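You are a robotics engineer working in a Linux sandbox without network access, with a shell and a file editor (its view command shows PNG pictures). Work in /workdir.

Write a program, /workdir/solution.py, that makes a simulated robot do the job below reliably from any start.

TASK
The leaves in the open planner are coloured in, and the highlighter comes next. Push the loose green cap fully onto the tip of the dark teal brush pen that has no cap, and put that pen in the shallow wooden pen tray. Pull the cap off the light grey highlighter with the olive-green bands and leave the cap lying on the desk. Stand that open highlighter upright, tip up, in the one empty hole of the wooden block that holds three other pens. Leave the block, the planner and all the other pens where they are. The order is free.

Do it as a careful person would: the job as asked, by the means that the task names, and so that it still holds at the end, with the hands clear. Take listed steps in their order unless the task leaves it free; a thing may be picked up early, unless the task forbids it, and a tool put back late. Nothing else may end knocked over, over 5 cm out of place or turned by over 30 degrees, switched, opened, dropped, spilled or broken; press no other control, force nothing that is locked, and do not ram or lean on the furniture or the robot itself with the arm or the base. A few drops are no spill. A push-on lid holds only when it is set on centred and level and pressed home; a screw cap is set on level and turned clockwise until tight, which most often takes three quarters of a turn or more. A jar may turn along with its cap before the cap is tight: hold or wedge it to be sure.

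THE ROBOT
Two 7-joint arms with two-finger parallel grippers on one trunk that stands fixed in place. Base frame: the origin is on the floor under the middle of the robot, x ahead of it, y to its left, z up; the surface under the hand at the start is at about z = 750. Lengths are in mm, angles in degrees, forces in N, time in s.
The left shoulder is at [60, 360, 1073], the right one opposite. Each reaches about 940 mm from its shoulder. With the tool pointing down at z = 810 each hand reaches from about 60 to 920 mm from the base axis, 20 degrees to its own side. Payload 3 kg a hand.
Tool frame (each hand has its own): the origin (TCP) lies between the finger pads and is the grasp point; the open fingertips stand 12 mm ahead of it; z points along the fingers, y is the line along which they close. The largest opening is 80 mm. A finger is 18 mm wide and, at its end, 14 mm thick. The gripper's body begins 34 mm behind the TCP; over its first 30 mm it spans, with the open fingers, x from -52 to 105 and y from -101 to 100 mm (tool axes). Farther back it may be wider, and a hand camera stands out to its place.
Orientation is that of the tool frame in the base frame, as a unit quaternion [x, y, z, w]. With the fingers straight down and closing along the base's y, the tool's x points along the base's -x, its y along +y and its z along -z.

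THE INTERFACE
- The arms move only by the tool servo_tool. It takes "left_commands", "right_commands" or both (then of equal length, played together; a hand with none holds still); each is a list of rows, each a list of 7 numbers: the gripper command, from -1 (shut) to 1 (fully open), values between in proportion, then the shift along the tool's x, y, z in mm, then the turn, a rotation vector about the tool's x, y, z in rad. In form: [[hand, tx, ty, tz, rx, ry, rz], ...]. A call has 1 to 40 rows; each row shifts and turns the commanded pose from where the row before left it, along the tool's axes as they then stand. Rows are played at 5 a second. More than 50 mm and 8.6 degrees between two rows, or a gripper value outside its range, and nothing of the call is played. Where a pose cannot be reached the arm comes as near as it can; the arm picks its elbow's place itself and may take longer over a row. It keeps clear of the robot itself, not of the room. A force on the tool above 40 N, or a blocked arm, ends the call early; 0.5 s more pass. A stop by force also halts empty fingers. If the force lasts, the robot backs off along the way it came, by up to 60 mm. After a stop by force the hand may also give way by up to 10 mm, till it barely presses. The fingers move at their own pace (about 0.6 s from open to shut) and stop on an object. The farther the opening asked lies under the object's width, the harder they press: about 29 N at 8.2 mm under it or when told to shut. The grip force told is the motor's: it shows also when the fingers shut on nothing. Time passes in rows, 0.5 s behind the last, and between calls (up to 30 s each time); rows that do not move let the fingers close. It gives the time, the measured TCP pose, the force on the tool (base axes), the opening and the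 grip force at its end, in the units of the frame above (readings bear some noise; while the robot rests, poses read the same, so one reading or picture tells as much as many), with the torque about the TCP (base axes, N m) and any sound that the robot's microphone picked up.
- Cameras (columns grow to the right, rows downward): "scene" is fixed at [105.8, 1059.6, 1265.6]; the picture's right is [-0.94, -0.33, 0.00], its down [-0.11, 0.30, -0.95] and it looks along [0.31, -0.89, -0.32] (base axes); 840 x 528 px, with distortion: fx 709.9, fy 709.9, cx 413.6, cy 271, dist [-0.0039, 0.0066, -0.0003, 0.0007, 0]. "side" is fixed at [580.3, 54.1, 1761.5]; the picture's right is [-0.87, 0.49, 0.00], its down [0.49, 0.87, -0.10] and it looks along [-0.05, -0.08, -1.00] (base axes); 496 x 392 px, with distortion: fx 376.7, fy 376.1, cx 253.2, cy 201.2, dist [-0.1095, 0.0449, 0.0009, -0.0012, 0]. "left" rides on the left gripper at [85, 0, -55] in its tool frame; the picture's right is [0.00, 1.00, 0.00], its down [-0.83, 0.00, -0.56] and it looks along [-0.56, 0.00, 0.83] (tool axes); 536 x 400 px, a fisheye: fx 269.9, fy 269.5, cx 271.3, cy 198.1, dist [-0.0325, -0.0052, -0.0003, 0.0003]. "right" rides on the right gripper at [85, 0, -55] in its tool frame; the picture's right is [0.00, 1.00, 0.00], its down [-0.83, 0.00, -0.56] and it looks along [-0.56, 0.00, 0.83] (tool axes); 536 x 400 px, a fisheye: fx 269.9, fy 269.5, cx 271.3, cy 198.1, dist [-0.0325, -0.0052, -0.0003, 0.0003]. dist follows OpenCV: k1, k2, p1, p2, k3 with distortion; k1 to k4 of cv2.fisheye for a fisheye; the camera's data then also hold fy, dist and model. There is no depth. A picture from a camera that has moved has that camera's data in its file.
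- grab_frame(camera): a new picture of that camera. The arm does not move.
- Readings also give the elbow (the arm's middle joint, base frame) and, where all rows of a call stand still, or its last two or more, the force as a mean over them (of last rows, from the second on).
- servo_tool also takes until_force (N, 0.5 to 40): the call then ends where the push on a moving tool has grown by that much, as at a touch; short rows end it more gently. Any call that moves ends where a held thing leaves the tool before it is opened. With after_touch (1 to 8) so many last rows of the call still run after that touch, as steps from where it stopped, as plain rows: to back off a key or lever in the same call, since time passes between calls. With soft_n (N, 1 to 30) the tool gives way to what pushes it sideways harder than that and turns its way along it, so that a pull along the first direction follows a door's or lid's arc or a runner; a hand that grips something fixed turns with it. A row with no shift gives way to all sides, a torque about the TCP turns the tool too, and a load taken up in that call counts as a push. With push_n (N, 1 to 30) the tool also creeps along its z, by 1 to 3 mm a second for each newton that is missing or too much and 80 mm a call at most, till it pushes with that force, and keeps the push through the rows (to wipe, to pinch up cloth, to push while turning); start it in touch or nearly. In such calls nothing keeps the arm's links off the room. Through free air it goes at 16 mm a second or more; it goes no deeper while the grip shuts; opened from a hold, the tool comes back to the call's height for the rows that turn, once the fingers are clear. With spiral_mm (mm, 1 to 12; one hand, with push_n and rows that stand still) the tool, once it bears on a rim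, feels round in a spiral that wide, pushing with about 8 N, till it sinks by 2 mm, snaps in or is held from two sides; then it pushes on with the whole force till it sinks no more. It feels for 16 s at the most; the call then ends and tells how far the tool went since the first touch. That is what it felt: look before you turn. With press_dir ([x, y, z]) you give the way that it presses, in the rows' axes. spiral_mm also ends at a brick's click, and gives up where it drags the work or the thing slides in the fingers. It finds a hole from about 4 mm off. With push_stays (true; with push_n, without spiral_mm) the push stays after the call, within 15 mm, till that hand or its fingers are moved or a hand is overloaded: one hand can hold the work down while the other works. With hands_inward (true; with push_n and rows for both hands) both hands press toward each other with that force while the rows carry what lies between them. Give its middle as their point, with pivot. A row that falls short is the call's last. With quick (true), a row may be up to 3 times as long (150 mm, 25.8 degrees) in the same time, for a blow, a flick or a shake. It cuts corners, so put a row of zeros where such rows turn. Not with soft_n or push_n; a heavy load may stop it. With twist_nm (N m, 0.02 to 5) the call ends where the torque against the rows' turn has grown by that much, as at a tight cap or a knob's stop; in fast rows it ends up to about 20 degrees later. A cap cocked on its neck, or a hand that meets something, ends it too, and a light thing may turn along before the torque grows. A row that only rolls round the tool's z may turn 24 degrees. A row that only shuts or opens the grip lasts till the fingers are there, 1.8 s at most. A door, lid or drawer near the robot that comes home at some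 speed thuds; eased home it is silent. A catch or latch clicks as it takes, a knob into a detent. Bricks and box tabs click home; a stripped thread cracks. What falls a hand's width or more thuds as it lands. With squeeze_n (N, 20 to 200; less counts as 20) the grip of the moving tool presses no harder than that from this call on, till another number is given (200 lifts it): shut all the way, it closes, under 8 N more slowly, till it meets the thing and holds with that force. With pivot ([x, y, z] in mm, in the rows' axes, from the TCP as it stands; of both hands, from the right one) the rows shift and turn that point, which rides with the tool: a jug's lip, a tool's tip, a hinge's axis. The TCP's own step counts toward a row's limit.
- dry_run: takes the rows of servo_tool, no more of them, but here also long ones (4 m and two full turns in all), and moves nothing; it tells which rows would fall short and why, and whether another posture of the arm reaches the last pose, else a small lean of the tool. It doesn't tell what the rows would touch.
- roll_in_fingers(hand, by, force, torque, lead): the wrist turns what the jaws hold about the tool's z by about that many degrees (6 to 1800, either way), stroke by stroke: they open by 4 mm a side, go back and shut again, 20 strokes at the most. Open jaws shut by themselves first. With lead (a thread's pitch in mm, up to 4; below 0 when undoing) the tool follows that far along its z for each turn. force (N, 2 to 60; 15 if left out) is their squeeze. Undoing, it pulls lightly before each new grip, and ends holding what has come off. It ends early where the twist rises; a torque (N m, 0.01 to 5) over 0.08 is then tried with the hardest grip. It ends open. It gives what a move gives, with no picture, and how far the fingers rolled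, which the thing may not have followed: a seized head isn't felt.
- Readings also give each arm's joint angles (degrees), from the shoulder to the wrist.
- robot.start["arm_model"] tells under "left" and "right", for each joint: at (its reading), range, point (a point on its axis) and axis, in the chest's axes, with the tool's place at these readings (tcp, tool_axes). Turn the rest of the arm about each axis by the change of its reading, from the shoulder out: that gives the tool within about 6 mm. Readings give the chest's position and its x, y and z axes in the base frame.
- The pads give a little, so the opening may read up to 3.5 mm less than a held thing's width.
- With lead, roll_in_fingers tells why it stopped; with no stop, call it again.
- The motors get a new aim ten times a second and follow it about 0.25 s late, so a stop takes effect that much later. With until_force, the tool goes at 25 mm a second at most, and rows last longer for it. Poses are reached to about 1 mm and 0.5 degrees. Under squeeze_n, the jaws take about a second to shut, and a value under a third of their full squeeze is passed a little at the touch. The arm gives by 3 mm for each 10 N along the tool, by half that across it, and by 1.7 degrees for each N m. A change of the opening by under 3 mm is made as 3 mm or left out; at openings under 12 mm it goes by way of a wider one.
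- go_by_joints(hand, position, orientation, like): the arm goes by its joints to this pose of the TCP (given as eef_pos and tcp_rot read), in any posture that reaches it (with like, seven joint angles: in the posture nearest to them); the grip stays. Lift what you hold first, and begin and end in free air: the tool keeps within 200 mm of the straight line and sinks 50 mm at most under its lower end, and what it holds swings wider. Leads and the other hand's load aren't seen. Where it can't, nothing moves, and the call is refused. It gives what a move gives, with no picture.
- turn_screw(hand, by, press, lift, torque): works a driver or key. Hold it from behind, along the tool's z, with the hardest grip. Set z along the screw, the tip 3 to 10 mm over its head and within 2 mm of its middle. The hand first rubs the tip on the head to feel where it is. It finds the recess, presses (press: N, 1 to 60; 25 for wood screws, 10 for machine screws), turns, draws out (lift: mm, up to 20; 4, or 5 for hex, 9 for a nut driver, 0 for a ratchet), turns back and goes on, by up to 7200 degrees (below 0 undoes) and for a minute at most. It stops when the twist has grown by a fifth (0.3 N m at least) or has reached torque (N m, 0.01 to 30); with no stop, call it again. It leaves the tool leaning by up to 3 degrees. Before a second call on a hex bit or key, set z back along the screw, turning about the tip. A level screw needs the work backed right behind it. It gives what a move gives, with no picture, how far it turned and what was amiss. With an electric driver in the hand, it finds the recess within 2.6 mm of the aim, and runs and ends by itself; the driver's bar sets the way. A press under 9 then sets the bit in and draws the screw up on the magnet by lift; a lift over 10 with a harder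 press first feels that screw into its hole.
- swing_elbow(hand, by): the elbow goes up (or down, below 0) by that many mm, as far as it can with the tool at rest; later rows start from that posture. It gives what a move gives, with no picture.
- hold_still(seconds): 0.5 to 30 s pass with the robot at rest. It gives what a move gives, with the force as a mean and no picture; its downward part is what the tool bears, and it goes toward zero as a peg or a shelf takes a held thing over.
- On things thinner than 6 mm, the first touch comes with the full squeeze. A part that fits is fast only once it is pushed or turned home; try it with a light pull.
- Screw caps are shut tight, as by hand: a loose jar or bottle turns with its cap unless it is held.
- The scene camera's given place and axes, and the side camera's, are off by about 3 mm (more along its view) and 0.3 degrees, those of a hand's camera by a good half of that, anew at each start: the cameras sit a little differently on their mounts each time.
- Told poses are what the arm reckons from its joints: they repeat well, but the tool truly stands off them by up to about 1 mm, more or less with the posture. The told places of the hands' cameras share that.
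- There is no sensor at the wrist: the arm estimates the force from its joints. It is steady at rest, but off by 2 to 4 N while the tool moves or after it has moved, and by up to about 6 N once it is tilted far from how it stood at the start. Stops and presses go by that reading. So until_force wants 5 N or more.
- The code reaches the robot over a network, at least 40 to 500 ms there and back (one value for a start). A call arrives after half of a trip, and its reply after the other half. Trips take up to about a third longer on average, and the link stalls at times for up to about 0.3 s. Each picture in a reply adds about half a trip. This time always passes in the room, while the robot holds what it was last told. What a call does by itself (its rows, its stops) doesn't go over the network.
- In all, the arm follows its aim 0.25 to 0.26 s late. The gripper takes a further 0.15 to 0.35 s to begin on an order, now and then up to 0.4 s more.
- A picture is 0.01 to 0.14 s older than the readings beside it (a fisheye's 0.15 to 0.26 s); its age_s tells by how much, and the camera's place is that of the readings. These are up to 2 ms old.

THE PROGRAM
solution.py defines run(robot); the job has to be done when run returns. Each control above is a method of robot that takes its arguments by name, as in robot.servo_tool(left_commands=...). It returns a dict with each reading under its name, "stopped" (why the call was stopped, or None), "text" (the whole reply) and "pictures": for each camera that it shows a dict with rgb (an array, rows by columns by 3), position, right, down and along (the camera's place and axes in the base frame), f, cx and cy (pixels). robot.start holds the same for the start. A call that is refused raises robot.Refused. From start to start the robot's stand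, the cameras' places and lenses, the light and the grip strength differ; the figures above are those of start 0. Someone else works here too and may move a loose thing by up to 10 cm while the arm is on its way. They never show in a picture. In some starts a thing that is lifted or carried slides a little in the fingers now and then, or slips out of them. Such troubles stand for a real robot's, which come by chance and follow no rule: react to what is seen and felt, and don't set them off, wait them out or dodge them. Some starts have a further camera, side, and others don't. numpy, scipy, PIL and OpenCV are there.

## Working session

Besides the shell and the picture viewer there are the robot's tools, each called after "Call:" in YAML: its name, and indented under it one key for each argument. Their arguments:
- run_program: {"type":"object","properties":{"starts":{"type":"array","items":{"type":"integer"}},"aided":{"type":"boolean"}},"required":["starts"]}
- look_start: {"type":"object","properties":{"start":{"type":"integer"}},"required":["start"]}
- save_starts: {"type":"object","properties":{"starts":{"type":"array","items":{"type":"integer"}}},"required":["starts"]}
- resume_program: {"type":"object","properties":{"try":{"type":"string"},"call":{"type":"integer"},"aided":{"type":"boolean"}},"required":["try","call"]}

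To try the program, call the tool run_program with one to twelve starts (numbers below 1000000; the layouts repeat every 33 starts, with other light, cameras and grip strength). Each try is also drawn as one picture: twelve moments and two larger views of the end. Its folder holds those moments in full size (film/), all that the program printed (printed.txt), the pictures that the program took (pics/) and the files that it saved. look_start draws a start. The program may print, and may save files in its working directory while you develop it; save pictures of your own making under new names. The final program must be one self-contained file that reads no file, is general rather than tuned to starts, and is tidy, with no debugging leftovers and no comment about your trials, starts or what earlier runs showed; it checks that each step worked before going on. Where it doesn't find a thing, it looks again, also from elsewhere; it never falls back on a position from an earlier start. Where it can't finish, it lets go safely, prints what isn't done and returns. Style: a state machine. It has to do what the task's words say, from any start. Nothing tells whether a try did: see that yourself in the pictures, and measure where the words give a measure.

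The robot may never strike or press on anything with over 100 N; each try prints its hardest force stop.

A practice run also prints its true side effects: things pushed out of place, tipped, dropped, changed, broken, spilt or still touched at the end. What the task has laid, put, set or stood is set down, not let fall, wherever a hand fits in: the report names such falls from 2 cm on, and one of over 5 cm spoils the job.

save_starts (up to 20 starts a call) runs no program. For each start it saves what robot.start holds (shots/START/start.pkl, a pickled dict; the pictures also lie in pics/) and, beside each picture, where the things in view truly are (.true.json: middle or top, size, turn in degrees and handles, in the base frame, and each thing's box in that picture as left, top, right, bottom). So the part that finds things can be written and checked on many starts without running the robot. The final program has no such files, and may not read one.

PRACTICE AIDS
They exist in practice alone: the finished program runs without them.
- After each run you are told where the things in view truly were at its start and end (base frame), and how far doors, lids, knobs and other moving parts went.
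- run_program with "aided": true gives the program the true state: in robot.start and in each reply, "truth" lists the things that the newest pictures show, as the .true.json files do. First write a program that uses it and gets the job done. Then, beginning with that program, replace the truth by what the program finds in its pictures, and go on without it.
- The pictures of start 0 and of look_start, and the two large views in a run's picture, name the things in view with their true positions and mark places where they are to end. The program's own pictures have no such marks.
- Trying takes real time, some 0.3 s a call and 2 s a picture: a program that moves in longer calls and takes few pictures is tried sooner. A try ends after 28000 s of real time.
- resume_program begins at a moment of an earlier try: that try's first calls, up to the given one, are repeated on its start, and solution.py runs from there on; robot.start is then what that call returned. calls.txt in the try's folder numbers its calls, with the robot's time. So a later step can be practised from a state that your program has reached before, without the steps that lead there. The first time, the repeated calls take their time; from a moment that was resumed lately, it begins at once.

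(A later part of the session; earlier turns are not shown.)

```bash
cd /workdir && wc -l src/*.py && cat src/p3_job.py
```

```text
   83 src/p0_head.py
  426 src/p1_vision.py
  200 src/p2_rig.py
  584 src/p3_job.py
 1293 total


# ---------------------------------------------------------------- room to work in

WORKPLACE = np.array([630.0, -130.0, DESK])  # where the two hands, held level, meet with ease


def bare(view, points):
    return np.maximum(view.paint_at("wood", points), view.paint_at("pale", points)) > 0.4


class DeskMap:
    """Which patches round the workplace were bare when they were last seen."""

    grain, elbow_room = 3.0, 30.0

    def __init__(self):
        steps = np.arange(-240, 240, self.grain)
        self.cells = grid(WORKPLACE[0] + steps, WORKPLACE[1] + steps, DESK)
        self.bare = np.zeros(self.cells.shape[:2], np.uint8)

    def update(self, view):
        seen = view.sees(self.cells) & (np.linalg.norm(self.cells - view.camera.place, axis=-1) < 420)
        self.bare[seen] = bare(view, self.cells)[seen]

    def spot(self, length, tray, block):
        """The middle and the direction of a bare strip that long, as near the workplace as can be."""
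        free = np.pad(cv2.medianBlur(self.bare, 3)[1:-1, 1:-1], 1)
        cost = np.linalg.norm(self.cells - WORKPLACE, axis=-1)
        cost += 20 * np.maximum(np.maximum(*(span(side, self.cells) for side in SIDES)) - EASY_SPAN, 0)
        if tray:
            free[(np.abs(tray.inner(self.cells)[..., :2]) < TRAY.half).all(axis=-1)] = 0
        if block:
            cost += 20 * np.maximum(220 - np.linalg.norm(self.cells - block.place, axis=-1), 0)
        room = self.grain * cv2.distanceTransform(free, cv2.DIST_L2, 5)
        reach = int(length / 2 / self.grain)
        choices = []
        for heading in (180, 160, 140, 120, 100):
            end = np.rint(reach * level(heading)[1::-1]).astype(int)
            strip = cv2.line(np.zeros((2 * reach + 1,) * 2, np.uint8), reach - end, reach + end, 1)
            total = cost + 20 * np.maximum(self.elbow_room - cv2.erode(room, strip), 0)
            choices.append((total.min(), Pose(self.cells.reshape(-1, 3)[total.argmin()], attitude(heading))))
        return min(choices, key=lambda choice: choice[0])[1]


def free_lane(views, tray):
    """Where, across the tray, the widest bare strip of its floor has its middle."""
    half_x, half_y = TRAY.half - TRAY.wall
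    across = np.arange(-half_y + 2, half_y, 2.0)
    cells = tray.outer(grid(np.linspace(-0.8, 0.8, 17) * half_x, across, TRAY.floor))
    seen = sum(view.sees(cells).sum(axis=0) for view in views)
    clear = sum((view.sees(cells) & bare(view, cells)).sum(axis=0) for view in views)
    taken = np.r_[-half_y, across[clear <= 0.5 * seen], half_y]
    widest = np.argmax(np.diff(taken))
    return taken[widest:widest + 2].mean()


def clears(tool, block):
    """Whether a hand can come to this pose along its fingers without meeting the block or its pens."""
    x, y, z = tool.inner(block.outer(BLOCK.solid())).T
    fingers = (np.abs(x) < 16) & (np.abs(y) < 45) & (z < 18)
    palm = (np.abs(x) < 44) & (np.abs(y) < 112) & (z < -22)
    camera = (x > -70) & (x < 120) & (np.abs(y) < np.where(z < -85, 65, 35)) & (z < -22)
    return not (fingers | palm | camera).any()


# ---------------------------------------------------------------- the job

# Which hand takes a thing, at which station, and between which stations the hold is fit for fine work.
Hold = namedtuple("Hold", "side station least most")
HOLDS = {
    PEN: Hold("right", 34, 22, 40),
    CAPPED_PEN: Hold("right", 34, 15, 42),
    PEN_CAP: Hold("left", 5, -6, 16),
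    CAPPED_MARKER: Hold("left", 18, 6, 32),
    MARKER: Hold("left", 18, 6, 42),
    MARKER_CAP: Hold("right", 0, -15, 15),
}
Grasp = namedtuple("Grasp", "station flip tilt lean")
HELD_SLACK = (3, 0.8, 1.5, 0, 3, 0.5)
# The scores that count for a thing in a hand, under a hand and in the hole, where glare and shade dull its paints.
HELD_ENOUGH, CLOSE_ENOUGH, HOLE_ENOUGH = 0.6, 0.5, 0.3
FACING = turn((180, 0, 0))  # from the axes of one level hand to those of the other
SKEW = 30.0  # hands that are this far from facing each other see with both cameras what one alone cannot
SKEWED = turn((180 + SKEW, 0, 0))

# A step's state, what it needs in the hands, whether it is fine work, and what it needs on the desk.
Step = namedtuple("Step", "aim state loads fine fixtures")
STEPS = (
    Step("set the green cap on the brush pen", "mate", (PEN, PEN_CAP), True, ()),
    Step("push the green cap home", "press", (CAPPED_PEN,), True, ()),
    Step("lay the brush pen in the tray", "stow", (CAPPED_PEN,), False, (TRAY,)),
    Step("pull the cap off the highlighter", "uncap", (CAPPED_MARKER,), True, ()),
    Step("lay the highlighter's cap on the desk", "lay_cap", (MARKER_CAP,), False, ()),
    Step("stand the highlighter in the block", "stand", (MARKER,), True, (BLOCK,)),
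    Step("take the hands clear", "withdraw", (), False, ()),
)
PATIENCE = 8  # troubles after which a step is given up

# Viewpoints of the left hand, which the right one mirrors: x, y, height over the desk and pitch.
VIEWPOINTS = (((540, 185, 250, 22), (720, 150, 220, 12)),
              ((450, 125, 220, 20), (600, 330, 230, 15), (740, 300, 200, 5), (660, 125, 210, 15)),
              ((450, 380, 240, 15), (560, 240, 240, 30), (730, 125, 200, -15), (700, 420, 210, 0)))


def held(shape, side, pose):
    return Guess(shape, pose, HELD_SLACK, side)


def lying(pose):
    """Where a thing would lie that fell from this pose."""
    return Pose((*pose.place[:2], DESK + Rod.rest), turn(azimuth_of(pose.axes[:, 0]) * UP))


def is_handy(load, fine=True):
    hold, station = HOLDS[load.shape], load.pose.inner(np.zeros(3))[0]
    return load.hand == hold.side and (not fine or load.pose.axes[0, 0] > 0.985 and hold.least <= station <= hold.most)


def in_fingers(tool, pose):
    """The pose that a pen or a cap has in the tool frame once the pads have squared it up."""
    direction = unit(pose.axes[:, 0] @ tool.axes * [1, 0, 1])
    across = [0, np.sign(direction[0]), 0]
    return Pose(tool.inner(pose.place) * [1, 0, 1], np.transpose([direction, across, np.cross(direction, across)]))


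def crowding(sighting, station):
    """The share of the ground under the fingers that other things take up, for a grasp at this station."""
    aside = sighting.guess.shape.radius(station) + np.linspace(4, 20, 9)
    feet = grid(station + np.linspace(-1, 1, 9) * (FINGER_HALF + 2), np.r_[-aside, aside], 0)
    return sighting.view.paint_at("thing", sighting.pose.outer(feet)).mean()


def grasps(sighting, failed):
    """The ways to take a lying thing, the handiest first; those at stations that have failed come later."""
    shape = sighting.guess.shape
    hold = HOLDS[shape]
    stations = {0.3 * shape.rear: 5, 0.7 * shape.rear: 6, hold.least + 4: 1, hold.most - 4: 1, hold.station: 0}
    stations = {s: cost + 20 * crowding(sighting, s) + 4 * failed[shape, s] for s, cost in stations.items()}
    slants = [(0, 0)] + [(sign * tilt, sign * lean) for sign in (-1, 1)
                         for tilt, lean in ((0, 3), (0, 6), (0, 9), (8, 0), (18, 0), (30, 0))]
    ways = [Grasp(station, flip, *slant) for station, flip, slant in product(stations, (0, 180), slants)]
    return sorted(ways, key=lambda way: stations[way.station] + way.flip / 45 + abs(way.tilt) / 6 + way.lean ** 2 / 16)


def grasp_tool(shape, pose, way):
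    """The tool's pose for taking a lying thing, with the fingertips on the ground beside it."""
    direction = pose.axes[:, 0]
    along = attitude(azimuth_of(direction), np.degrees(np.arcsin(direction[2])))
    axes = along @ turn((0, 0, way.flip)) @ turn((way.lean, way.tilt, 0))
    corner = np.abs(along[:, 2] @ axes) @ (FINGER_HALF, 19, FINGERTIP)
    return Pose(pose.along(way.station) + (shape.radius(way.station) - corner) * along[:, 2], axes)


class Job:
    """The state machine: each state does one thing, checks it and gives the next state."""

    def __init__(self, robot):
        self.rig, self.desk = Rig(robot), DeskMap()
        # The things that are in no hand, each with its pose, or None while that is not known.
        self.places = dict.fromkeys((PEN, PEN_CAP, CAPPED_MARKER, TRAY, BLOCK))
        self.first_views, self.surveys = [], 0
        self.step, self.done, self.too_far = None, set(), set()
        self.troubles, self.misses, self.bad_grasps = Counter(), Counter(), Counter()

    def run(self):
        state = self.choose
        while state:
            try:
                state = state()
            except Trouble as trouble:
                print(f"Trouble while trying to {self.step.aim}: {trouble}")
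                self.troubles[self.step.state] += 1
                state = self.recover if self.is_open(STEPS[-1]) else None
        for step in STEPS:
            if step.state not in self.done:
                print("Not done:", step.aim)

    # ---- what to do next

    def is_open(self, step):
        there = [*self.places, *(load.shape for load in self.rig.loads.values() if load)]
        return (step.state not in self.done and self.troubles[step.state] < PATIENCE
                and all(shape in there for shape in step.loads))

    def choose(self):
        steps = [step for step in STEPS if self.is_open(step)]
        if not steps:
            return None
        step = self.step = steps[0]
        for side, load in self.rig.loads.items():
            if load and (not any(load.shape in later.loads for later in steps)
                         or load.shape in step.loads and not is_handy(load, step.fine)):
                return partial(self.put_down, side)
        for shape in step.fixtures + tuple(sorted(step.loads, key=lambda s: self.taker(s) == HOLDS[s].side)):
            if shape in self.places and not self.places[shape]:
                return partial(self.survey, shape)
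            if shape in self.places and shape in step.loads:
                side = self.taker(shape)
                return partial(self.put_down, side) if self.rig.loads[side] else partial(self.fetch, shape, side)
        return getattr(self, step.state)

    def taker(self, shape):
        """The hand that is to pick a thing up: the usual one, unless it lies too far from that."""
        usual, pose = HOLDS[shape].side, self.places.get(shape)
        far = bool(pose) and span(usual, pose.place) > max(FULL_SPAN, span(other(usual), pose.place))
        return other(usual) if far != (shape in self.too_far) else usual

    def complete(self):
        self.done.add(self.step.state)
        return self.choose

    def recover(self):
        """Note what has fallen, open the empty hands and take both out of the way."""
        rig = self.rig
        self.places.update({shape: lying(pose) for shape, pose in rig.dropped.items()})
        rig.dropped.clear()
        for side in SIDES:
            if not rig.loads[side] and rig.grips[side] == SHUT:
                rig.release(side)
        rig.part()
        return self.choose

    # ---- finding things

    def best_sighting(self, views, shape):
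        """The best sighting of a thing on the desk, at its known place or anywhere else; None if there is none."""
        enough = shape.enough - 0.03 * min(self.misses[shape], 3)
        found = [(s.score * s.share, s) for view in views for s in scan(view, shape)]
        found = [(merit, s) for merit, s in found if merit > enough and not self.is_other(s)]
        if self.places[shape]:
            known = [sight(view, Guess(shape, self.places[shape], shape.slack)) for view in views]
            found += [(s.score + 0.02, s) for s in known if s.score > enough - 0.08 and s.share > 0.4]
        return max(found, key=lambda pair: pair[0], default=(0, None))[1]

    def is_other(self, sighting):
        """What the job has made is not to be mistaken for a look-alike that lay there from the start."""
        guess = sighting.guess._replace(pose=sighting.pose)
        return guess.shape in (CAPPED_PEN, MARKER, MARKER_CAP) and any(
            s.share > 0.5 and s.score > sighting.score - 0.2 for s in (sight(view, guess) for view in self.first_views))

    def find(self, view, shape):
        sighting = self.best_sighting([view], shape)
        self.places[shape] = sighting and sighting.pose
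        if not sighting:
            self.misses[shape] += 1
            raise Trouble(f"the {shape.name} is not where it was")
        return sighting

    def overlook(self, side, point, heading):
        """A picture from above a point, the wrist as near that heading as it turns with ease."""
        easy = easy_heading(side, point)
        heading = easy + np.clip(wrap(heading - easy), -150, 150)
        pose = Pose(point - 20 * level(heading), attitude(heading, 12))
        self.rig.travel({side: raised(side, pose)})
        view = self.rig.look(side)
        self.desk.update(view)
        return view

    def survey(self, wanted):
        """Look the desk over for all that is missing, each time from other viewpoints."""
        rig, views = self.rig, []
        for x, y, height, pitch in VIEWPOINTS[self.surveys % len(VIEWPOINTS)]:
            rig.travel({side: Pose((x, np.copysign(y, SHOULDERS[side][1]), DESK + height), attitude(180, pitch))
                        for side in SIDES})
            views += [rig.look(side) for side in SIDES]
        self.surveys += 1
        self.first_views = self.first_views or views
        for view in views:
            self.desk.update(view)
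        for shape in [shape for shape, pose in self.places.items() if not pose]:
            sighting = self.best_sighting(views, shape)
            self.places[shape] = sighting and sighting.pose
            self.misses[shape] += not sighting
        if not self.places[wanted]:
            raise Trouble(f"the {wanted.name} is nowhere to be seen")
        return self.choose

    def spot(self, length=0.0):
        return self.desk.spot(length, self.places[TRAY], self.places[BLOCK])

    def sight_load(self, view, load):
        """A sighting of a held thing, which may have slid in the fingers; None if it does not show."""
        for wider in (1, 4):
            sighting = sight(view, load._replace(slack=load.slack * np.array([wider, 1, 1, 1, wider, 1])))
            if sighting.score > HELD_ENOUGH:
                return sighting if sighting.share > 0.05 else None
        return None

    def inspect(self, side):
        """Measure with a hand's own camera how it holds its load; false if the picture does not tell."""
        load = self.rig.loads[side]
        sighting = self.sight_load(self.rig.look(side), load)
        if sighting:
            self.rig.loads[side] = load._replace(pose=fuse([sighting])[load.shape])
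        return bool(sighting)

    # ---- taking and laying

    def fetch(self, shape, side):
        rig, pose, block = self.rig, self.places[shape], self.places[BLOCK]
        rig.grips[side] = WIDE
        sighting = self.find(self.overlook(side, pose.place, azimuth_of(pose.axes[:, 0])), shape)
        pose = sighting.pose
        for way in grasps(sighting, self.bad_grasps):
            tool = grasp_tool(shape, pose, way)
            if (not block or clears(tool, block)) and rig.reaches(side, tool):
                break
        else:
            self.too_far ^= {shape}
            raise Trouble(f"the {shape.name} is out of the {side} hand's reach")

        rig.move({side: rig.route(side, backed(tool, 60))}, stride=25)
        rig.grips[side] = 2 * shape.radii.max() + 13
        for distance in (28, 13):
            sighting = sight(rig.look(side), Guess(shape, pose, (4, 3, 8, 0, 4, 3)))
            if sighting.score < CLOSE_ENOUGH:
                raise Trouble(f"the {shape.name} does not show under the hand")
            pose = self.places[shape] = sighting.pose
            tool = grasp_tool(shape, pose, way)
            rig.move({side: [backed(tool, distance)]}, stride=10)

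        grounded = rig.touch(side, backed(tool, -7))
        in_hand = in_fingers(backed(tool, 1) if grounded else rig.pose(side), pose)
        rig.jaws(side, SHUT)
        if not -4 < rig.opening(side) - 2 * shape.radius(way.station) < 3.5:
            self.bad_grasps[shape, way.station] += 1
            raise Trouble(f"the fingers did not close on the {shape.name} alone")
        del self.places[shape]
        self.too_far.discard(shape)
        rig.loads[side] = held(shape, side, in_hand)
        rig.move({side: [backed(rig.pose(side), 45)]}, stride=12)
        self.inspect(side)
        return self.choose

    def tool_to_lay(self, side, ground):
        """The tool's pose for laying its load along a line on the ground, whichever way round is easier."""
        shape = self.rig.loads[side].shape
        middle = Pose((-(shape.rear + shape.front) / 2, 0, -shape.radii.max()))
        tools = [self.rig.tool_for(side, ground * Pose(axes=turn((0, 0, flip))) * middle) for flip in (0, 180)]
        return min(tools, key=lambda tool: abs(steering(side, tool)[0] - easy_heading(side, tool.place)))

    def lay(self, side, ground):
        """Lower the load till it or the fingers meet the ground, let go, and see where it lies."""
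        rig, shape = self.rig, self.rig.loads[side].shape
        tool = self.tool_to_lay(side, ground)
        rig.move({side: [tool.shifted(14 * UP)]}, stride=15)
        if not rig.touch(side, tool.shifted(-8 * UP)):
            raise Trouble(f"the {shape.name} met no ground")
        pose = self.places[shape] = rig.load_pose(side)
        rig.shift(side, 2 * UP)
        rig.release(side)
        rig.move({side: [backed(rig.pose(side), 40)]}, stride=15)
        rig.grips[side] = WIDE
        return self.find(self.overlook(side, pose.place, steering(side, tool)[0]), shape)

    def lay_on_desk(self, side):
        rig, shape = self.rig, self.rig.loads[side].shape
        self.overlook(side, self.spot().place + (0, 60, 0), 180)
        self.inspect(side)
        ground = self.spot(shape.front - shape.rear)
        rig.travel({side: self.tool_to_lay(side, ground).shifted(50 * UP)})
        return self.lay(side, ground)

    def put_down(self, side):
        """Lay a load on the bare desk, to be taken again in a better hold or left there."""
        self.troubles[self.step.state] += 1
        self.lay_on_desk(side)
        return self.choose

    # ---- the brush pen

    def plant(self):
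        """Stand the held brush pen on its rear end, so that the desk takes the push on the cap."""
        rig = self.rig
        upright = Pose(self.spot().place - PEN.rear * UP, attitude(INWARD["right"] - SKEW * 2 / 3, 90))
        rig.travel({"right": rig.tool_for("right", upright.shifted(30 * UP)), "left": resting("left", True)})
        if not self.inspect("right"):
            raise Trouble("the brush pen does not show in the hand")
        if not is_handy(rig.loads["right"]):
            raise Trouble("the brush pen has slid in the fingers")
        rig.move({"right": [rig.tool_for("right", upright.shifted(10 * UP))]}, stride=10)
        if not rig.touch("right", rig.tool_for("right", upright.shifted(-10 * UP))):
            raise Trouble("the brush pen did not meet the desk")
        load, gap = rig.loads["right"], rig.load_pose("right").along(PEN.rear)[2] - DESK
        rig.loads["right"] = load._replace(pose=load.pose * Pose((-gap, 0, 0)))

    def cap_tool(self, depth, back=0.0, aside=0.0):
        """The left tool's pose with the pen's tip that deep in the cap, and the cap that far off the pen's axis."""
        cap = self.rig.load_pose("right") * Pose(axes=SKEWED) * Pose((PEN.front - PEN_CAP.rear - depth, aside, -back))
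        return self.rig.tool_for("left", cap)

    def cap_depth(self):
        return PEN.front - self.rig.load_pose("right").inner(self.rig.load_pose("left").along(PEN_CAP.rear))[0]

    def mate(self):
        rig = self.rig
        self.plant()
        rig.move({"left": rig.route("left", self.cap_tool(-10, 130))})
        loads, sightings = dict(rig.loads), []
        loads["right"] = loads["right"]._replace(slack=(0.8, *HELD_SLACK[1:]))
        for stops in (((38, 60, 16), (38, 32, 16)), ((-8, 32, 16), (-8, 0, 0))):
            rig.move({"left": [self.cap_tool(*stop) for stop in stops]}, stride=12)
            views = [rig.look(side) for side in SIDES]
            found = [self.sight_load(view, loads[side]) for view in views for side in SIDES]
            if not all(found[2:]):
                raise Trouble("the cap and the pen's tip do not show")
            sightings += filter(None, found)
            poses = fuse(sightings)
            rig.loads.update({side: load._replace(pose=poses[load.shape]) for side, load in loads.items()})
            if not is_handy(rig.loads["left"]):
                raise Trouble("the cap has slid in the fingers")

        for offset in ((0, 0), (2, 0), (-2, 0), (0, 2), (0, -2)):
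            rig.move({"left": [self.cap_tool(-4, *offset)]}, stride=4)
            for depth in (7, 42):
                if rig.touch("left", self.cap_tool(depth, *offset), force=6, stride=1.5):
                    break
            if self.cap_depth() > 19:
                rig.release("left")
                rig.loads["right"] = held(CAPPED_PEN, "right", rig.loads["right"].pose)
                rig.shift("left", 45 * UP)
                return self.complete()
            rig.move({"left": [self.cap_tool(-4, *offset)]}, stride=5)
        raise Trouble("the cap does not go onto the pen")

    def press(self):
        """Push on the cap's end with the side of the shut fingers till it snaps home."""
        rig = self.rig
        if rig.load_pose("right").along(PEN.rear)[2] > DESK + 10:
            self.plant()
        top = rig.load_pose("right") * Pose(axes=SKEWED) * Pose((CAPPED_PEN.front + FINGER_HALF, 0, -1))
        if np.linalg.norm(rig.pose("left").place - top.place) > 60:
            rig.move({"left": rig.route("left", top.shifted(30 * UP))})
        rig.jaws("left", SHUT)
        rig.move({"left": [top.shifted(12 * UP)]}, stride=8)
        rig.sounds, firm = "", False
        if rig.touch("left", top.shifted(-5 * UP)):
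            for force in (20, 28):
                firm = rig.touch("left", rig.pose("left").shifted(-28 * UP), force)
                if "snap" in rig.sounds:
                    break
        rig.move({"left": [top.shifted(30 * UP)]}, stride=10)
        rig.park("left")

        view, load = rig.look("right"), rig.loads["right"]
        capped, uncapped = (sight(view, load._replace(shape=shape)) for shape in (CAPPED_PEN, PEN))
        if uncapped.score > capped.score:
            rig.loads["right"] = load._replace(shape=PEN)
            self.places[PEN_CAP] = None
            self.done.discard("mate")
            raise Trouble("the cap has come off the pen")
        if not ("snap" in rig.sounds or firm):
            raise Trouble("the cap has not gone home")
        return self.complete()

    def stow(self):
        rig, tray = self.rig, self.places[TRAY]
        far = self.find(self.overlook("right", tray.place, 180), TRAY)
        tray = far.pose
        lane = Pose((0, free_lane([far.view, *self.first_views], tray), TRAY.floor), FACING)
        rig.travel({"right": self.tool_to_lay("right", tray * lane).shifted(60 * UP)})

        view, load = rig.look("right"), rig.loads["right"]
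        near, in_hand = sight(view, Guess(TRAY, tray, TRAY.slack)), self.sight_load(view, load)
        poses = fuse(list(filter(None, (far, near, in_hand))))
        rig.loads["right"] = load._replace(pose=poses.get(CAPPED_PEN, load.pose))
        tray = self.places[TRAY] = poses[TRAY]

        pen = self.lay("right", tray * lane).pose
        ends = tray.inner([pen.along(CAPPED_PEN.rear), pen.along(CAPPED_PEN.front)])
        if (np.abs(ends[:, :2]) > TRAY.half).any():
            raise Trouble("the brush pen does not lie inside the tray")
        return self.complete()

    # ---- the highlighter

    def uncap(self):
        """Hold the highlighter upright with one hand and pull its cap straight up with the other."""
        rig = self.rig
        upright = Pose(self.spot().place + 108 * UP, attitude(INWARD["left"], 90))
        at_cap = Pose((MARKER_CAP_SEAT, 0, 5), FACING)
        rig.grips["right"] = 32
        rig.travel({"left": rig.tool_for("left", upright), "right": resting("right", True)})
        rig.move({"right": rig.route("right", backed(upright * at_cap, 50))})
        load = rig.loads["left"]
        sightings = [self.sight_load(rig.look(side), load) for side in SIDES]
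        if not any(sightings):
            raise Trouble("the highlighter does not show in the hand")
        load = rig.loads["left"] = load._replace(pose=fuse(list(filter(None, sightings)))[CAPPED_MARKER])
        if not is_handy(load):
            raise Trouble("the highlighter has slid in the fingers")

        marker = rig.load_pose("left")
        rig.move({"right": [marker * at_cap]}, stride=12)
        rig.jaws("right", SHUT)
        if not 8 < rig.opening("right") < 17:
            raise Trouble("the fingers did not close on the highlighter's cap")
        in_right = in_fingers(rig.pose("right"), marker)
        rig.sounds = ""
        try:
            rig.shift("right", 14 * marker.axes[:, 0], stride=1.5)
            rig.shift("right", 30 * marker.axes[:, 0], stride=8)
        finally:
            self.sort_out(load, in_right)
        if "uncap" not in self.done:
            raise Trouble("the cap is still on the highlighter")
        return self.choose

    def sort_out(self, load, in_right):
        """After the pull: tell by the sound, the jaws and a picture what each hand has now."""
        rig = self.rig
        in_left, in_grip = bool(rig.loads["left"]), rig.opening("right") > 4
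        seen = load if in_left else held(CAPPED_MARKER, "right", in_right)
        view = rig.look(seen.hand)
        still_capped = sight(view, seen).score > max(sight(view, seen._replace(shape=MARKER)).score, HELD_ENOUGH)
        if still_capped and "pop" not in rig.sounds:
            if not in_left:
                rig.dropped.clear()
                rig.loads["right"] = seen
            return
        self.done.add("uncap")
        if in_left:
            rig.loads["left"] = load._replace(shape=MARKER)
        else:
            rig.dropped[MARKER] = rig.dropped.pop(CAPPED_MARKER)
        cap = in_right * Pose((MARKER_CAP_SEAT, 0, 0))
        if in_grip:
            rig.loads["right"] = held(MARKER_CAP, "right", cap)
        else:
            rig.dropped[MARKER_CAP] = rig.pose("right") * cap

    def lay_cap(self):
        if abs(self.lay_on_desk("right").pose.place[2] - DESK - 6) > 15:
            raise Trouble("the highlighter's cap does not lie on the desk")
        return self.complete()

    def marker_tool(self, depth):
        """The left tool's pose with the highlighter's rear end that deep in the block's empty hole."""
        marker = Pose(BLOCK.hole - (depth + MARKER.rear) * UP, attitude(180, 90))
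        return self.rig.tool_for("left", self.places[BLOCK] * marker)

    def stand(self):
        """Lower the highlighter into the empty hole while the right hand's camera watches from the side."""
        rig = self.rig
        watch = Pose(BLOCK.hole - 125 * level(-65) + 165 * UP, attitude(115, -30))
        rig.travel({"right": self.places[BLOCK] * watch, "left": resting("left", True)})
        sightings = [self.find(rig.look("right"), BLOCK)]
        rig.move({"right": [self.places[BLOCK] * watch]})
        load = rig.loads["left"]
        for depth in (-45, -7):
            rig.move({"left": rig.route("left", self.marker_tool(depth))[-2 if depth < -7 else -1:]}, stride=20)
            views = [rig.look(side) for side in SIDES]
            block = sight(views[1], Guess(BLOCK, self.places[BLOCK], BLOCK.slack))
            found = [self.sight_load(view, load) for view in views]
            if block.score < BLOCK.enough - 0.2 or not any(found):
                raise Trouble("the highlighter and the hole do not show")
            sightings += filter(None, [block, *found])
            poses = fuse(sightings)
            self.places[BLOCK], rig.loads["left"] = poses[BLOCK], load._replace(pose=poses[MARKER])
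            if not is_handy(rig.loads["left"]):
                raise Trouble("the highlighter has slid in the fingers")

        rig.move({"left": [self.marker_tool(-5)]}, stride=4)
        if not rig.touch("left", self.marker_tool(6)):
            rig.touch("left", self.marker_tool(BLOCK.depth + 5), stride=1.5)
        marker = rig.load_pose("left")
        if marker.along(MARKER.rear)[2] > DESK + BLOCK.top - BLOCK.depth + 10:
            rig.move({"left": [self.marker_tool(-20)]}, stride=8)
            raise Trouble("the highlighter does not go into the hole")
        rig.release("left")
        rig.move({"left": [backed(rig.pose("left"), 60)]}, stride=15)
        if sight(rig.look("right"), Guess(MARKER.beyond(-6), marker, (3, 3, 3, 0, 3, 3))).score < HOLE_ENOUGH:
            self.places[MARKER] = None
            raise Trouble("the highlighter does not show in the hole")
        return self.complete()

    def withdraw(self):
        self.rig.part()
        return self.complete()


def run(robot):
    Job(robot).run()
```

```bash
cd /workdir && cat src/p0_head.py src/p2_rig.py
```

```text
"""Cap the brush pen and lay it in the tray; uncap the highlighter and stand it in the block.

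Lengths are in mm, angles in degrees, forces in N.
"""
from collections import Counter, namedtuple
from contextlib import suppress
from functools import partial
from itertools import product

import cv2
import numpy as np
from scipy.optimize import least_squares
from scipy.spatial.transform import Rotation

DESK = 750.0
UP = np.array([0.0, 0.0, 1.0])
SIDES = ("left", "right")


# ---------------------------------------------------------------- geometry

def unit(vector):
    return vector / (np.linalg.norm(vector, axis=-1, keepdims=True) + 1e-9)


def level(azimuth):
    """The level unit vector with this azimuth."""
    return np.array([np.cos(np.radians(azimuth)), np.sin(np.radians(azimuth)), 0.0])


def azimuth_of(vector):
    return np.degrees(np.arctan2(vector[1], vector[0]))


def wrap(angle):
    return (angle + 180.0) % 360.0 - 180.0


def turn(rotation_vector):
    return Rotation.from_rotvec(rotation_vector, degrees=True).as_matrix()


def attitude(heading, pitch=0.0, lean=0.0):
    """Axes with z down and x at the heading; pitch lifts x, lean rolls about the heading."""
    return Rotation.from_euler("ZXY", [heading, lean, -pitch], degrees=True).as_matrix() * [1, -1, -1]


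def angles_of(axes):
    """Heading, pitch and lean: the inverse of attitude()."""
    heading, lean, pitch = Rotation.from_matrix(axes * [1, -1, -1]).as_euler("ZXY", degrees=True)
    return np.array([heading, -pitch, lean])


class Pose:
    """A place and three axes, the columns of a matrix."""

    def __init__(self, place=(0.0, 0.0, 0.0), axes=np.eye(3)):
        self.place = np.array(place, float)
        self.axes = np.array(axes, float)

    def __mul__(self, other):
        return Pose(self.outer(other.place), self.axes @ other.axes)

    def inverse(self):
        return Pose(self.inner(np.zeros(3)), self.axes.T)

    def outer(self, points):
        return np.asarray(points) @ self.axes.T + self.place

    def inner(self, points):
        return (np.asarray(points) - self.place) @ self.axes

    def along(self, distance):
        """The point at this distance along the x axis."""
        return self.place + distance * self.axes[:, 0]

    def shifted(self, shift):
        return Pose(self.place + shift, self.axes)

    def nudged(self, change):
        """Shifted along and turned about its own axes."""
        return self * Pose(change[:3], turn(change[3:6]))



# ---------------------------------------------------------------- the arms

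SHOULDERS = {"left": np.array([60.0, 360.0, 0.0]), "right": np.array([60.0, -360.0, 0.0])}
INWARD = {"left": 270.0, "right": 90.0}  # the heading of a level hand that points at the other one
EASY_SPAN, FULL_SPAN = 780.0, 840.0
WIDE, SHUT = 80.0, 0.0
FINGERTIP, FINGER_HALF = 12.0, 9.0


class Trouble(Exception):
    """A step did not work as it should."""


class Blocked(Trouble):
    """An arm could not follow its rows."""


def other(side):
    return SIDES[side == "left"]


def is_level(pose):
    return pose.axes[2, 2] > -0.5


def span(side, point):
    """The level distance of a point from a shoulder."""
    return np.linalg.norm((point - SHOULDERS[side])[..., :2], axis=-1)


def easy_heading(side, point):
    """The heading of a hand that points down over this point with its wrist in mid range."""
    return azimuth_of(point - SHOULDERS[side]) + (135.0 if side == "left" else 225.0)


def steering(side, pose):
    """Heading, pitch and lean, the heading counted within the range through which the wrist turns."""
    angles = angles_of(pose.axes)
    middle = INWARD[side] if is_level(pose) else easy_heading(side, pose.place)
    angles[0] = middle + wrap(angles[0] - middle)
    return angles


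def raised(side, pose):
    """The pose well within reach, at a height where the hand and its load clear all that is on the desk."""
    rise = max(DESK + (270 if is_level(pose) else 190) - pose.place[2], 0)
    beyond = max(span(side, pose.place) - EASY_SPAN, 0)
    return pose.shifted(rise * UP - beyond * level(azimuth_of(pose.place - SHOULDERS[side])))


def backed(pose, distance):
    return pose.shifted(-distance * pose.axes[:, 2])


def resting(side, hand_level):
    """Where a hand waits, out of the other one's way, and tips between pointing down and level."""
    return Pose((570, 1.2 * SHOULDERS[side][1], DESK + 270), attitude(INWARD[side], 90 * hand_level))


class Rig:
    """Both arms, what they hold and what the microphone heard."""

    def __init__(self, robot):
        self.robot, self.reading = robot, robot.start
        self.grips = dict.fromkeys(SIDES, WIDE)
        self.loads = dict.fromkeys(SIDES)
        self.dropped, self.sounds = {}, ""
        self.mounts = {}
        for side in SIDES:
            picture = robot.start["pictures"][side]
            camera = Pose(picture["position"], np.transpose([picture[axis] for axis in ("right", "down", "along")]))
            self.mounts[side] = self.pose(side).inverse() * camera

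    def pose(self, side):
        return Pose(self.reading[side + "_eef_pos"], Rotation.from_quat(self.reading[side + "_tcp_rot"]).as_matrix())

    def opening(self, side):
        return self.reading[side + "_opening"]

    def load_pose(self, side):
        return self.pose(side) * self.loads[side].pose

    def tool_for(self, side, pose):
        """The pose of the tool that gives its load this pose."""
        return pose * self.loads[side].pose.inverse()

    def look(self, side):
        picture = self._call(self.robot.grab_frame, camera=side)["pictures"][side]
        hands = {name: Hand(self.pose(name), self.opening(name), self.loads[name]) for name in SIDES}
        return View(side, picture, self.pose(side) * self.mounts[side], hands)

    def _call(self, control, **arguments):
        try:
            reply = control(**arguments)
        except self.robot.Refused as refusal:
            raise Trouble(f"a call was refused: {refusal}") from refusal
        self.sounds += " ".join(line for line in reply["text"].splitlines() if line.startswith("heard"))
        return reply

    def _rows(self, side, path, stride, swing=7.5):
        rows, here = [], self.pose(side)
        for goal in path:
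            start, angles = here.place, steering(side, here)
            shift, change = goal.place - start, steering(side, goal) - angles
            count = int(np.ceil(max(np.linalg.norm(shift) / stride, np.linalg.norm(change) / swing, 0.1)))
            for part in np.arange(1, count + 1) / count:
                there = Pose(start + part * shift, attitude(*(angles + part * change)))
                step, here = here.inverse() * there, there
                rows.append([*step.place, *Rotation.from_matrix(step.axes).as_rotvec()])
        return rows

    def _commands(self, side, rows):
        return {side + "_commands": [[self.grips[side] / 40 - 1, *map(float, row)] for row in rows]}

    def _play(self, rows, still, **options):
        """Play rows and then some that stand still; gives the reason if that ended early."""
        count = max(map(len, rows.values())) + still
        for first in range(0, count, 40):
            commands = {}
            for side, own in rows.items():
                commands.update(self._commands(side, (own + [[0] * 6] * (count - len(own)))[first:first + 40]))
            self.reading = self._call(self.robot.servo_tool, **commands, **options)
            self.check_loads()
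            if "out of reach" in self.reading["text"]:
                raise Blocked("an arm cannot go where it was sent")
            if self.reading["stopped"]:
                return self.reading["stopped"]
        return None

    def check_loads(self):
        lost = [side for side in SIDES if self.loads[side] and self.opening(side) < 4]
        for side in lost:
            self.dropped[self.loads[side].shape] = self.load_pose(side)
            self.loads[side] = None
        if lost:
            raise Trouble(f"the {lost[0]} hand has lost its load")

    def move(self, paths, stride=35.0):
        """Lead one hand or both straight from each pose of its path to the next."""
        stopped = self._play({side: self._rows(side, path, stride) for side, path in paths.items()}, still=2)
        if stopped:
            raise Trouble(stopped)

    def shift(self, side, shift, stride=15.0):
        self.move({side: [self.pose(side).shifted(shift)]}, stride)

    def touch(self, side, goal, force=5.0, stride=1.0):
        """Creep toward a pose; true if the hand or its load met something on the way."""
        return bool(self._play({side: self._rows(side, [goal], stride)}, still=0, until_force=force))

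    def jaws(self, side, opening):
        self.grips[side] = opening
        if self._play({side: []}, still=4):
            self._play({side: []}, still=4)

    def release(self, side):
        self.loads[side] = None
        self.jaws(side, min(self.opening(side) + 13, WIDE))

    def route(self, side, goal):
        here = self.pose(side)
        tipping = [resting(side, is_level(pose)) for pose in (here, goal)] if is_level(here) != is_level(goal) else []
        return [raised(side, here), *tipping, raised(side, goal), goal]

    def travel(self, goals):
        """Take the hands up, across and down to their goals; a hand that has none makes way first."""
        if self.pose("left").place[1] - self.pose("right").place[1] < 220:
            self.part()
        for side in SIDES:
            if side not in goals:
                self.park(side)
        self.move({side: self.route(side, goal) for side, goal in goals.items()})

    def part(self):
        """Park both hands, the higher one first; one that is held up steps toward its own side and tries again."""
        order = sorted(SIDES, key=lambda side: -self.pose(side).place[2])
        for side in order:
            with suppress(Blocked):
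                self.park(side)
        for side in order:
            if not self.is_parked(side):
                self.shift(side, (0, np.copysign(60, SHOULDERS[side][1]), 40))
                self.park(side)

    def is_parked(self, side):
        return np.linalg.norm(self.pose(side).place - resting(side, False).place) < 20

    def park(self, side):
        if not self.is_parked(side):
            self.move({side: self.route(side, resting(side, is_level(self.pose(side))))})

    def reaches(self, side, goal):
        """Whether a hand can come to a pose along its fingers, with a little reach to spare."""
        if abs(steering(side, goal)[0] - easy_heading(side, goal.place)) > 172:
            return False
        goal = goal.shifted(6 * level(azimuth_of(goal.place - SHOULDERS[side])))
        rows = self._rows(side, self.route(side, backed(goal, 60)) + [goal], stride=200, swing=30)
        return "would fall short" not in self._call(self.robot.dry_run, **self._commands(side, rows))["text"]
```

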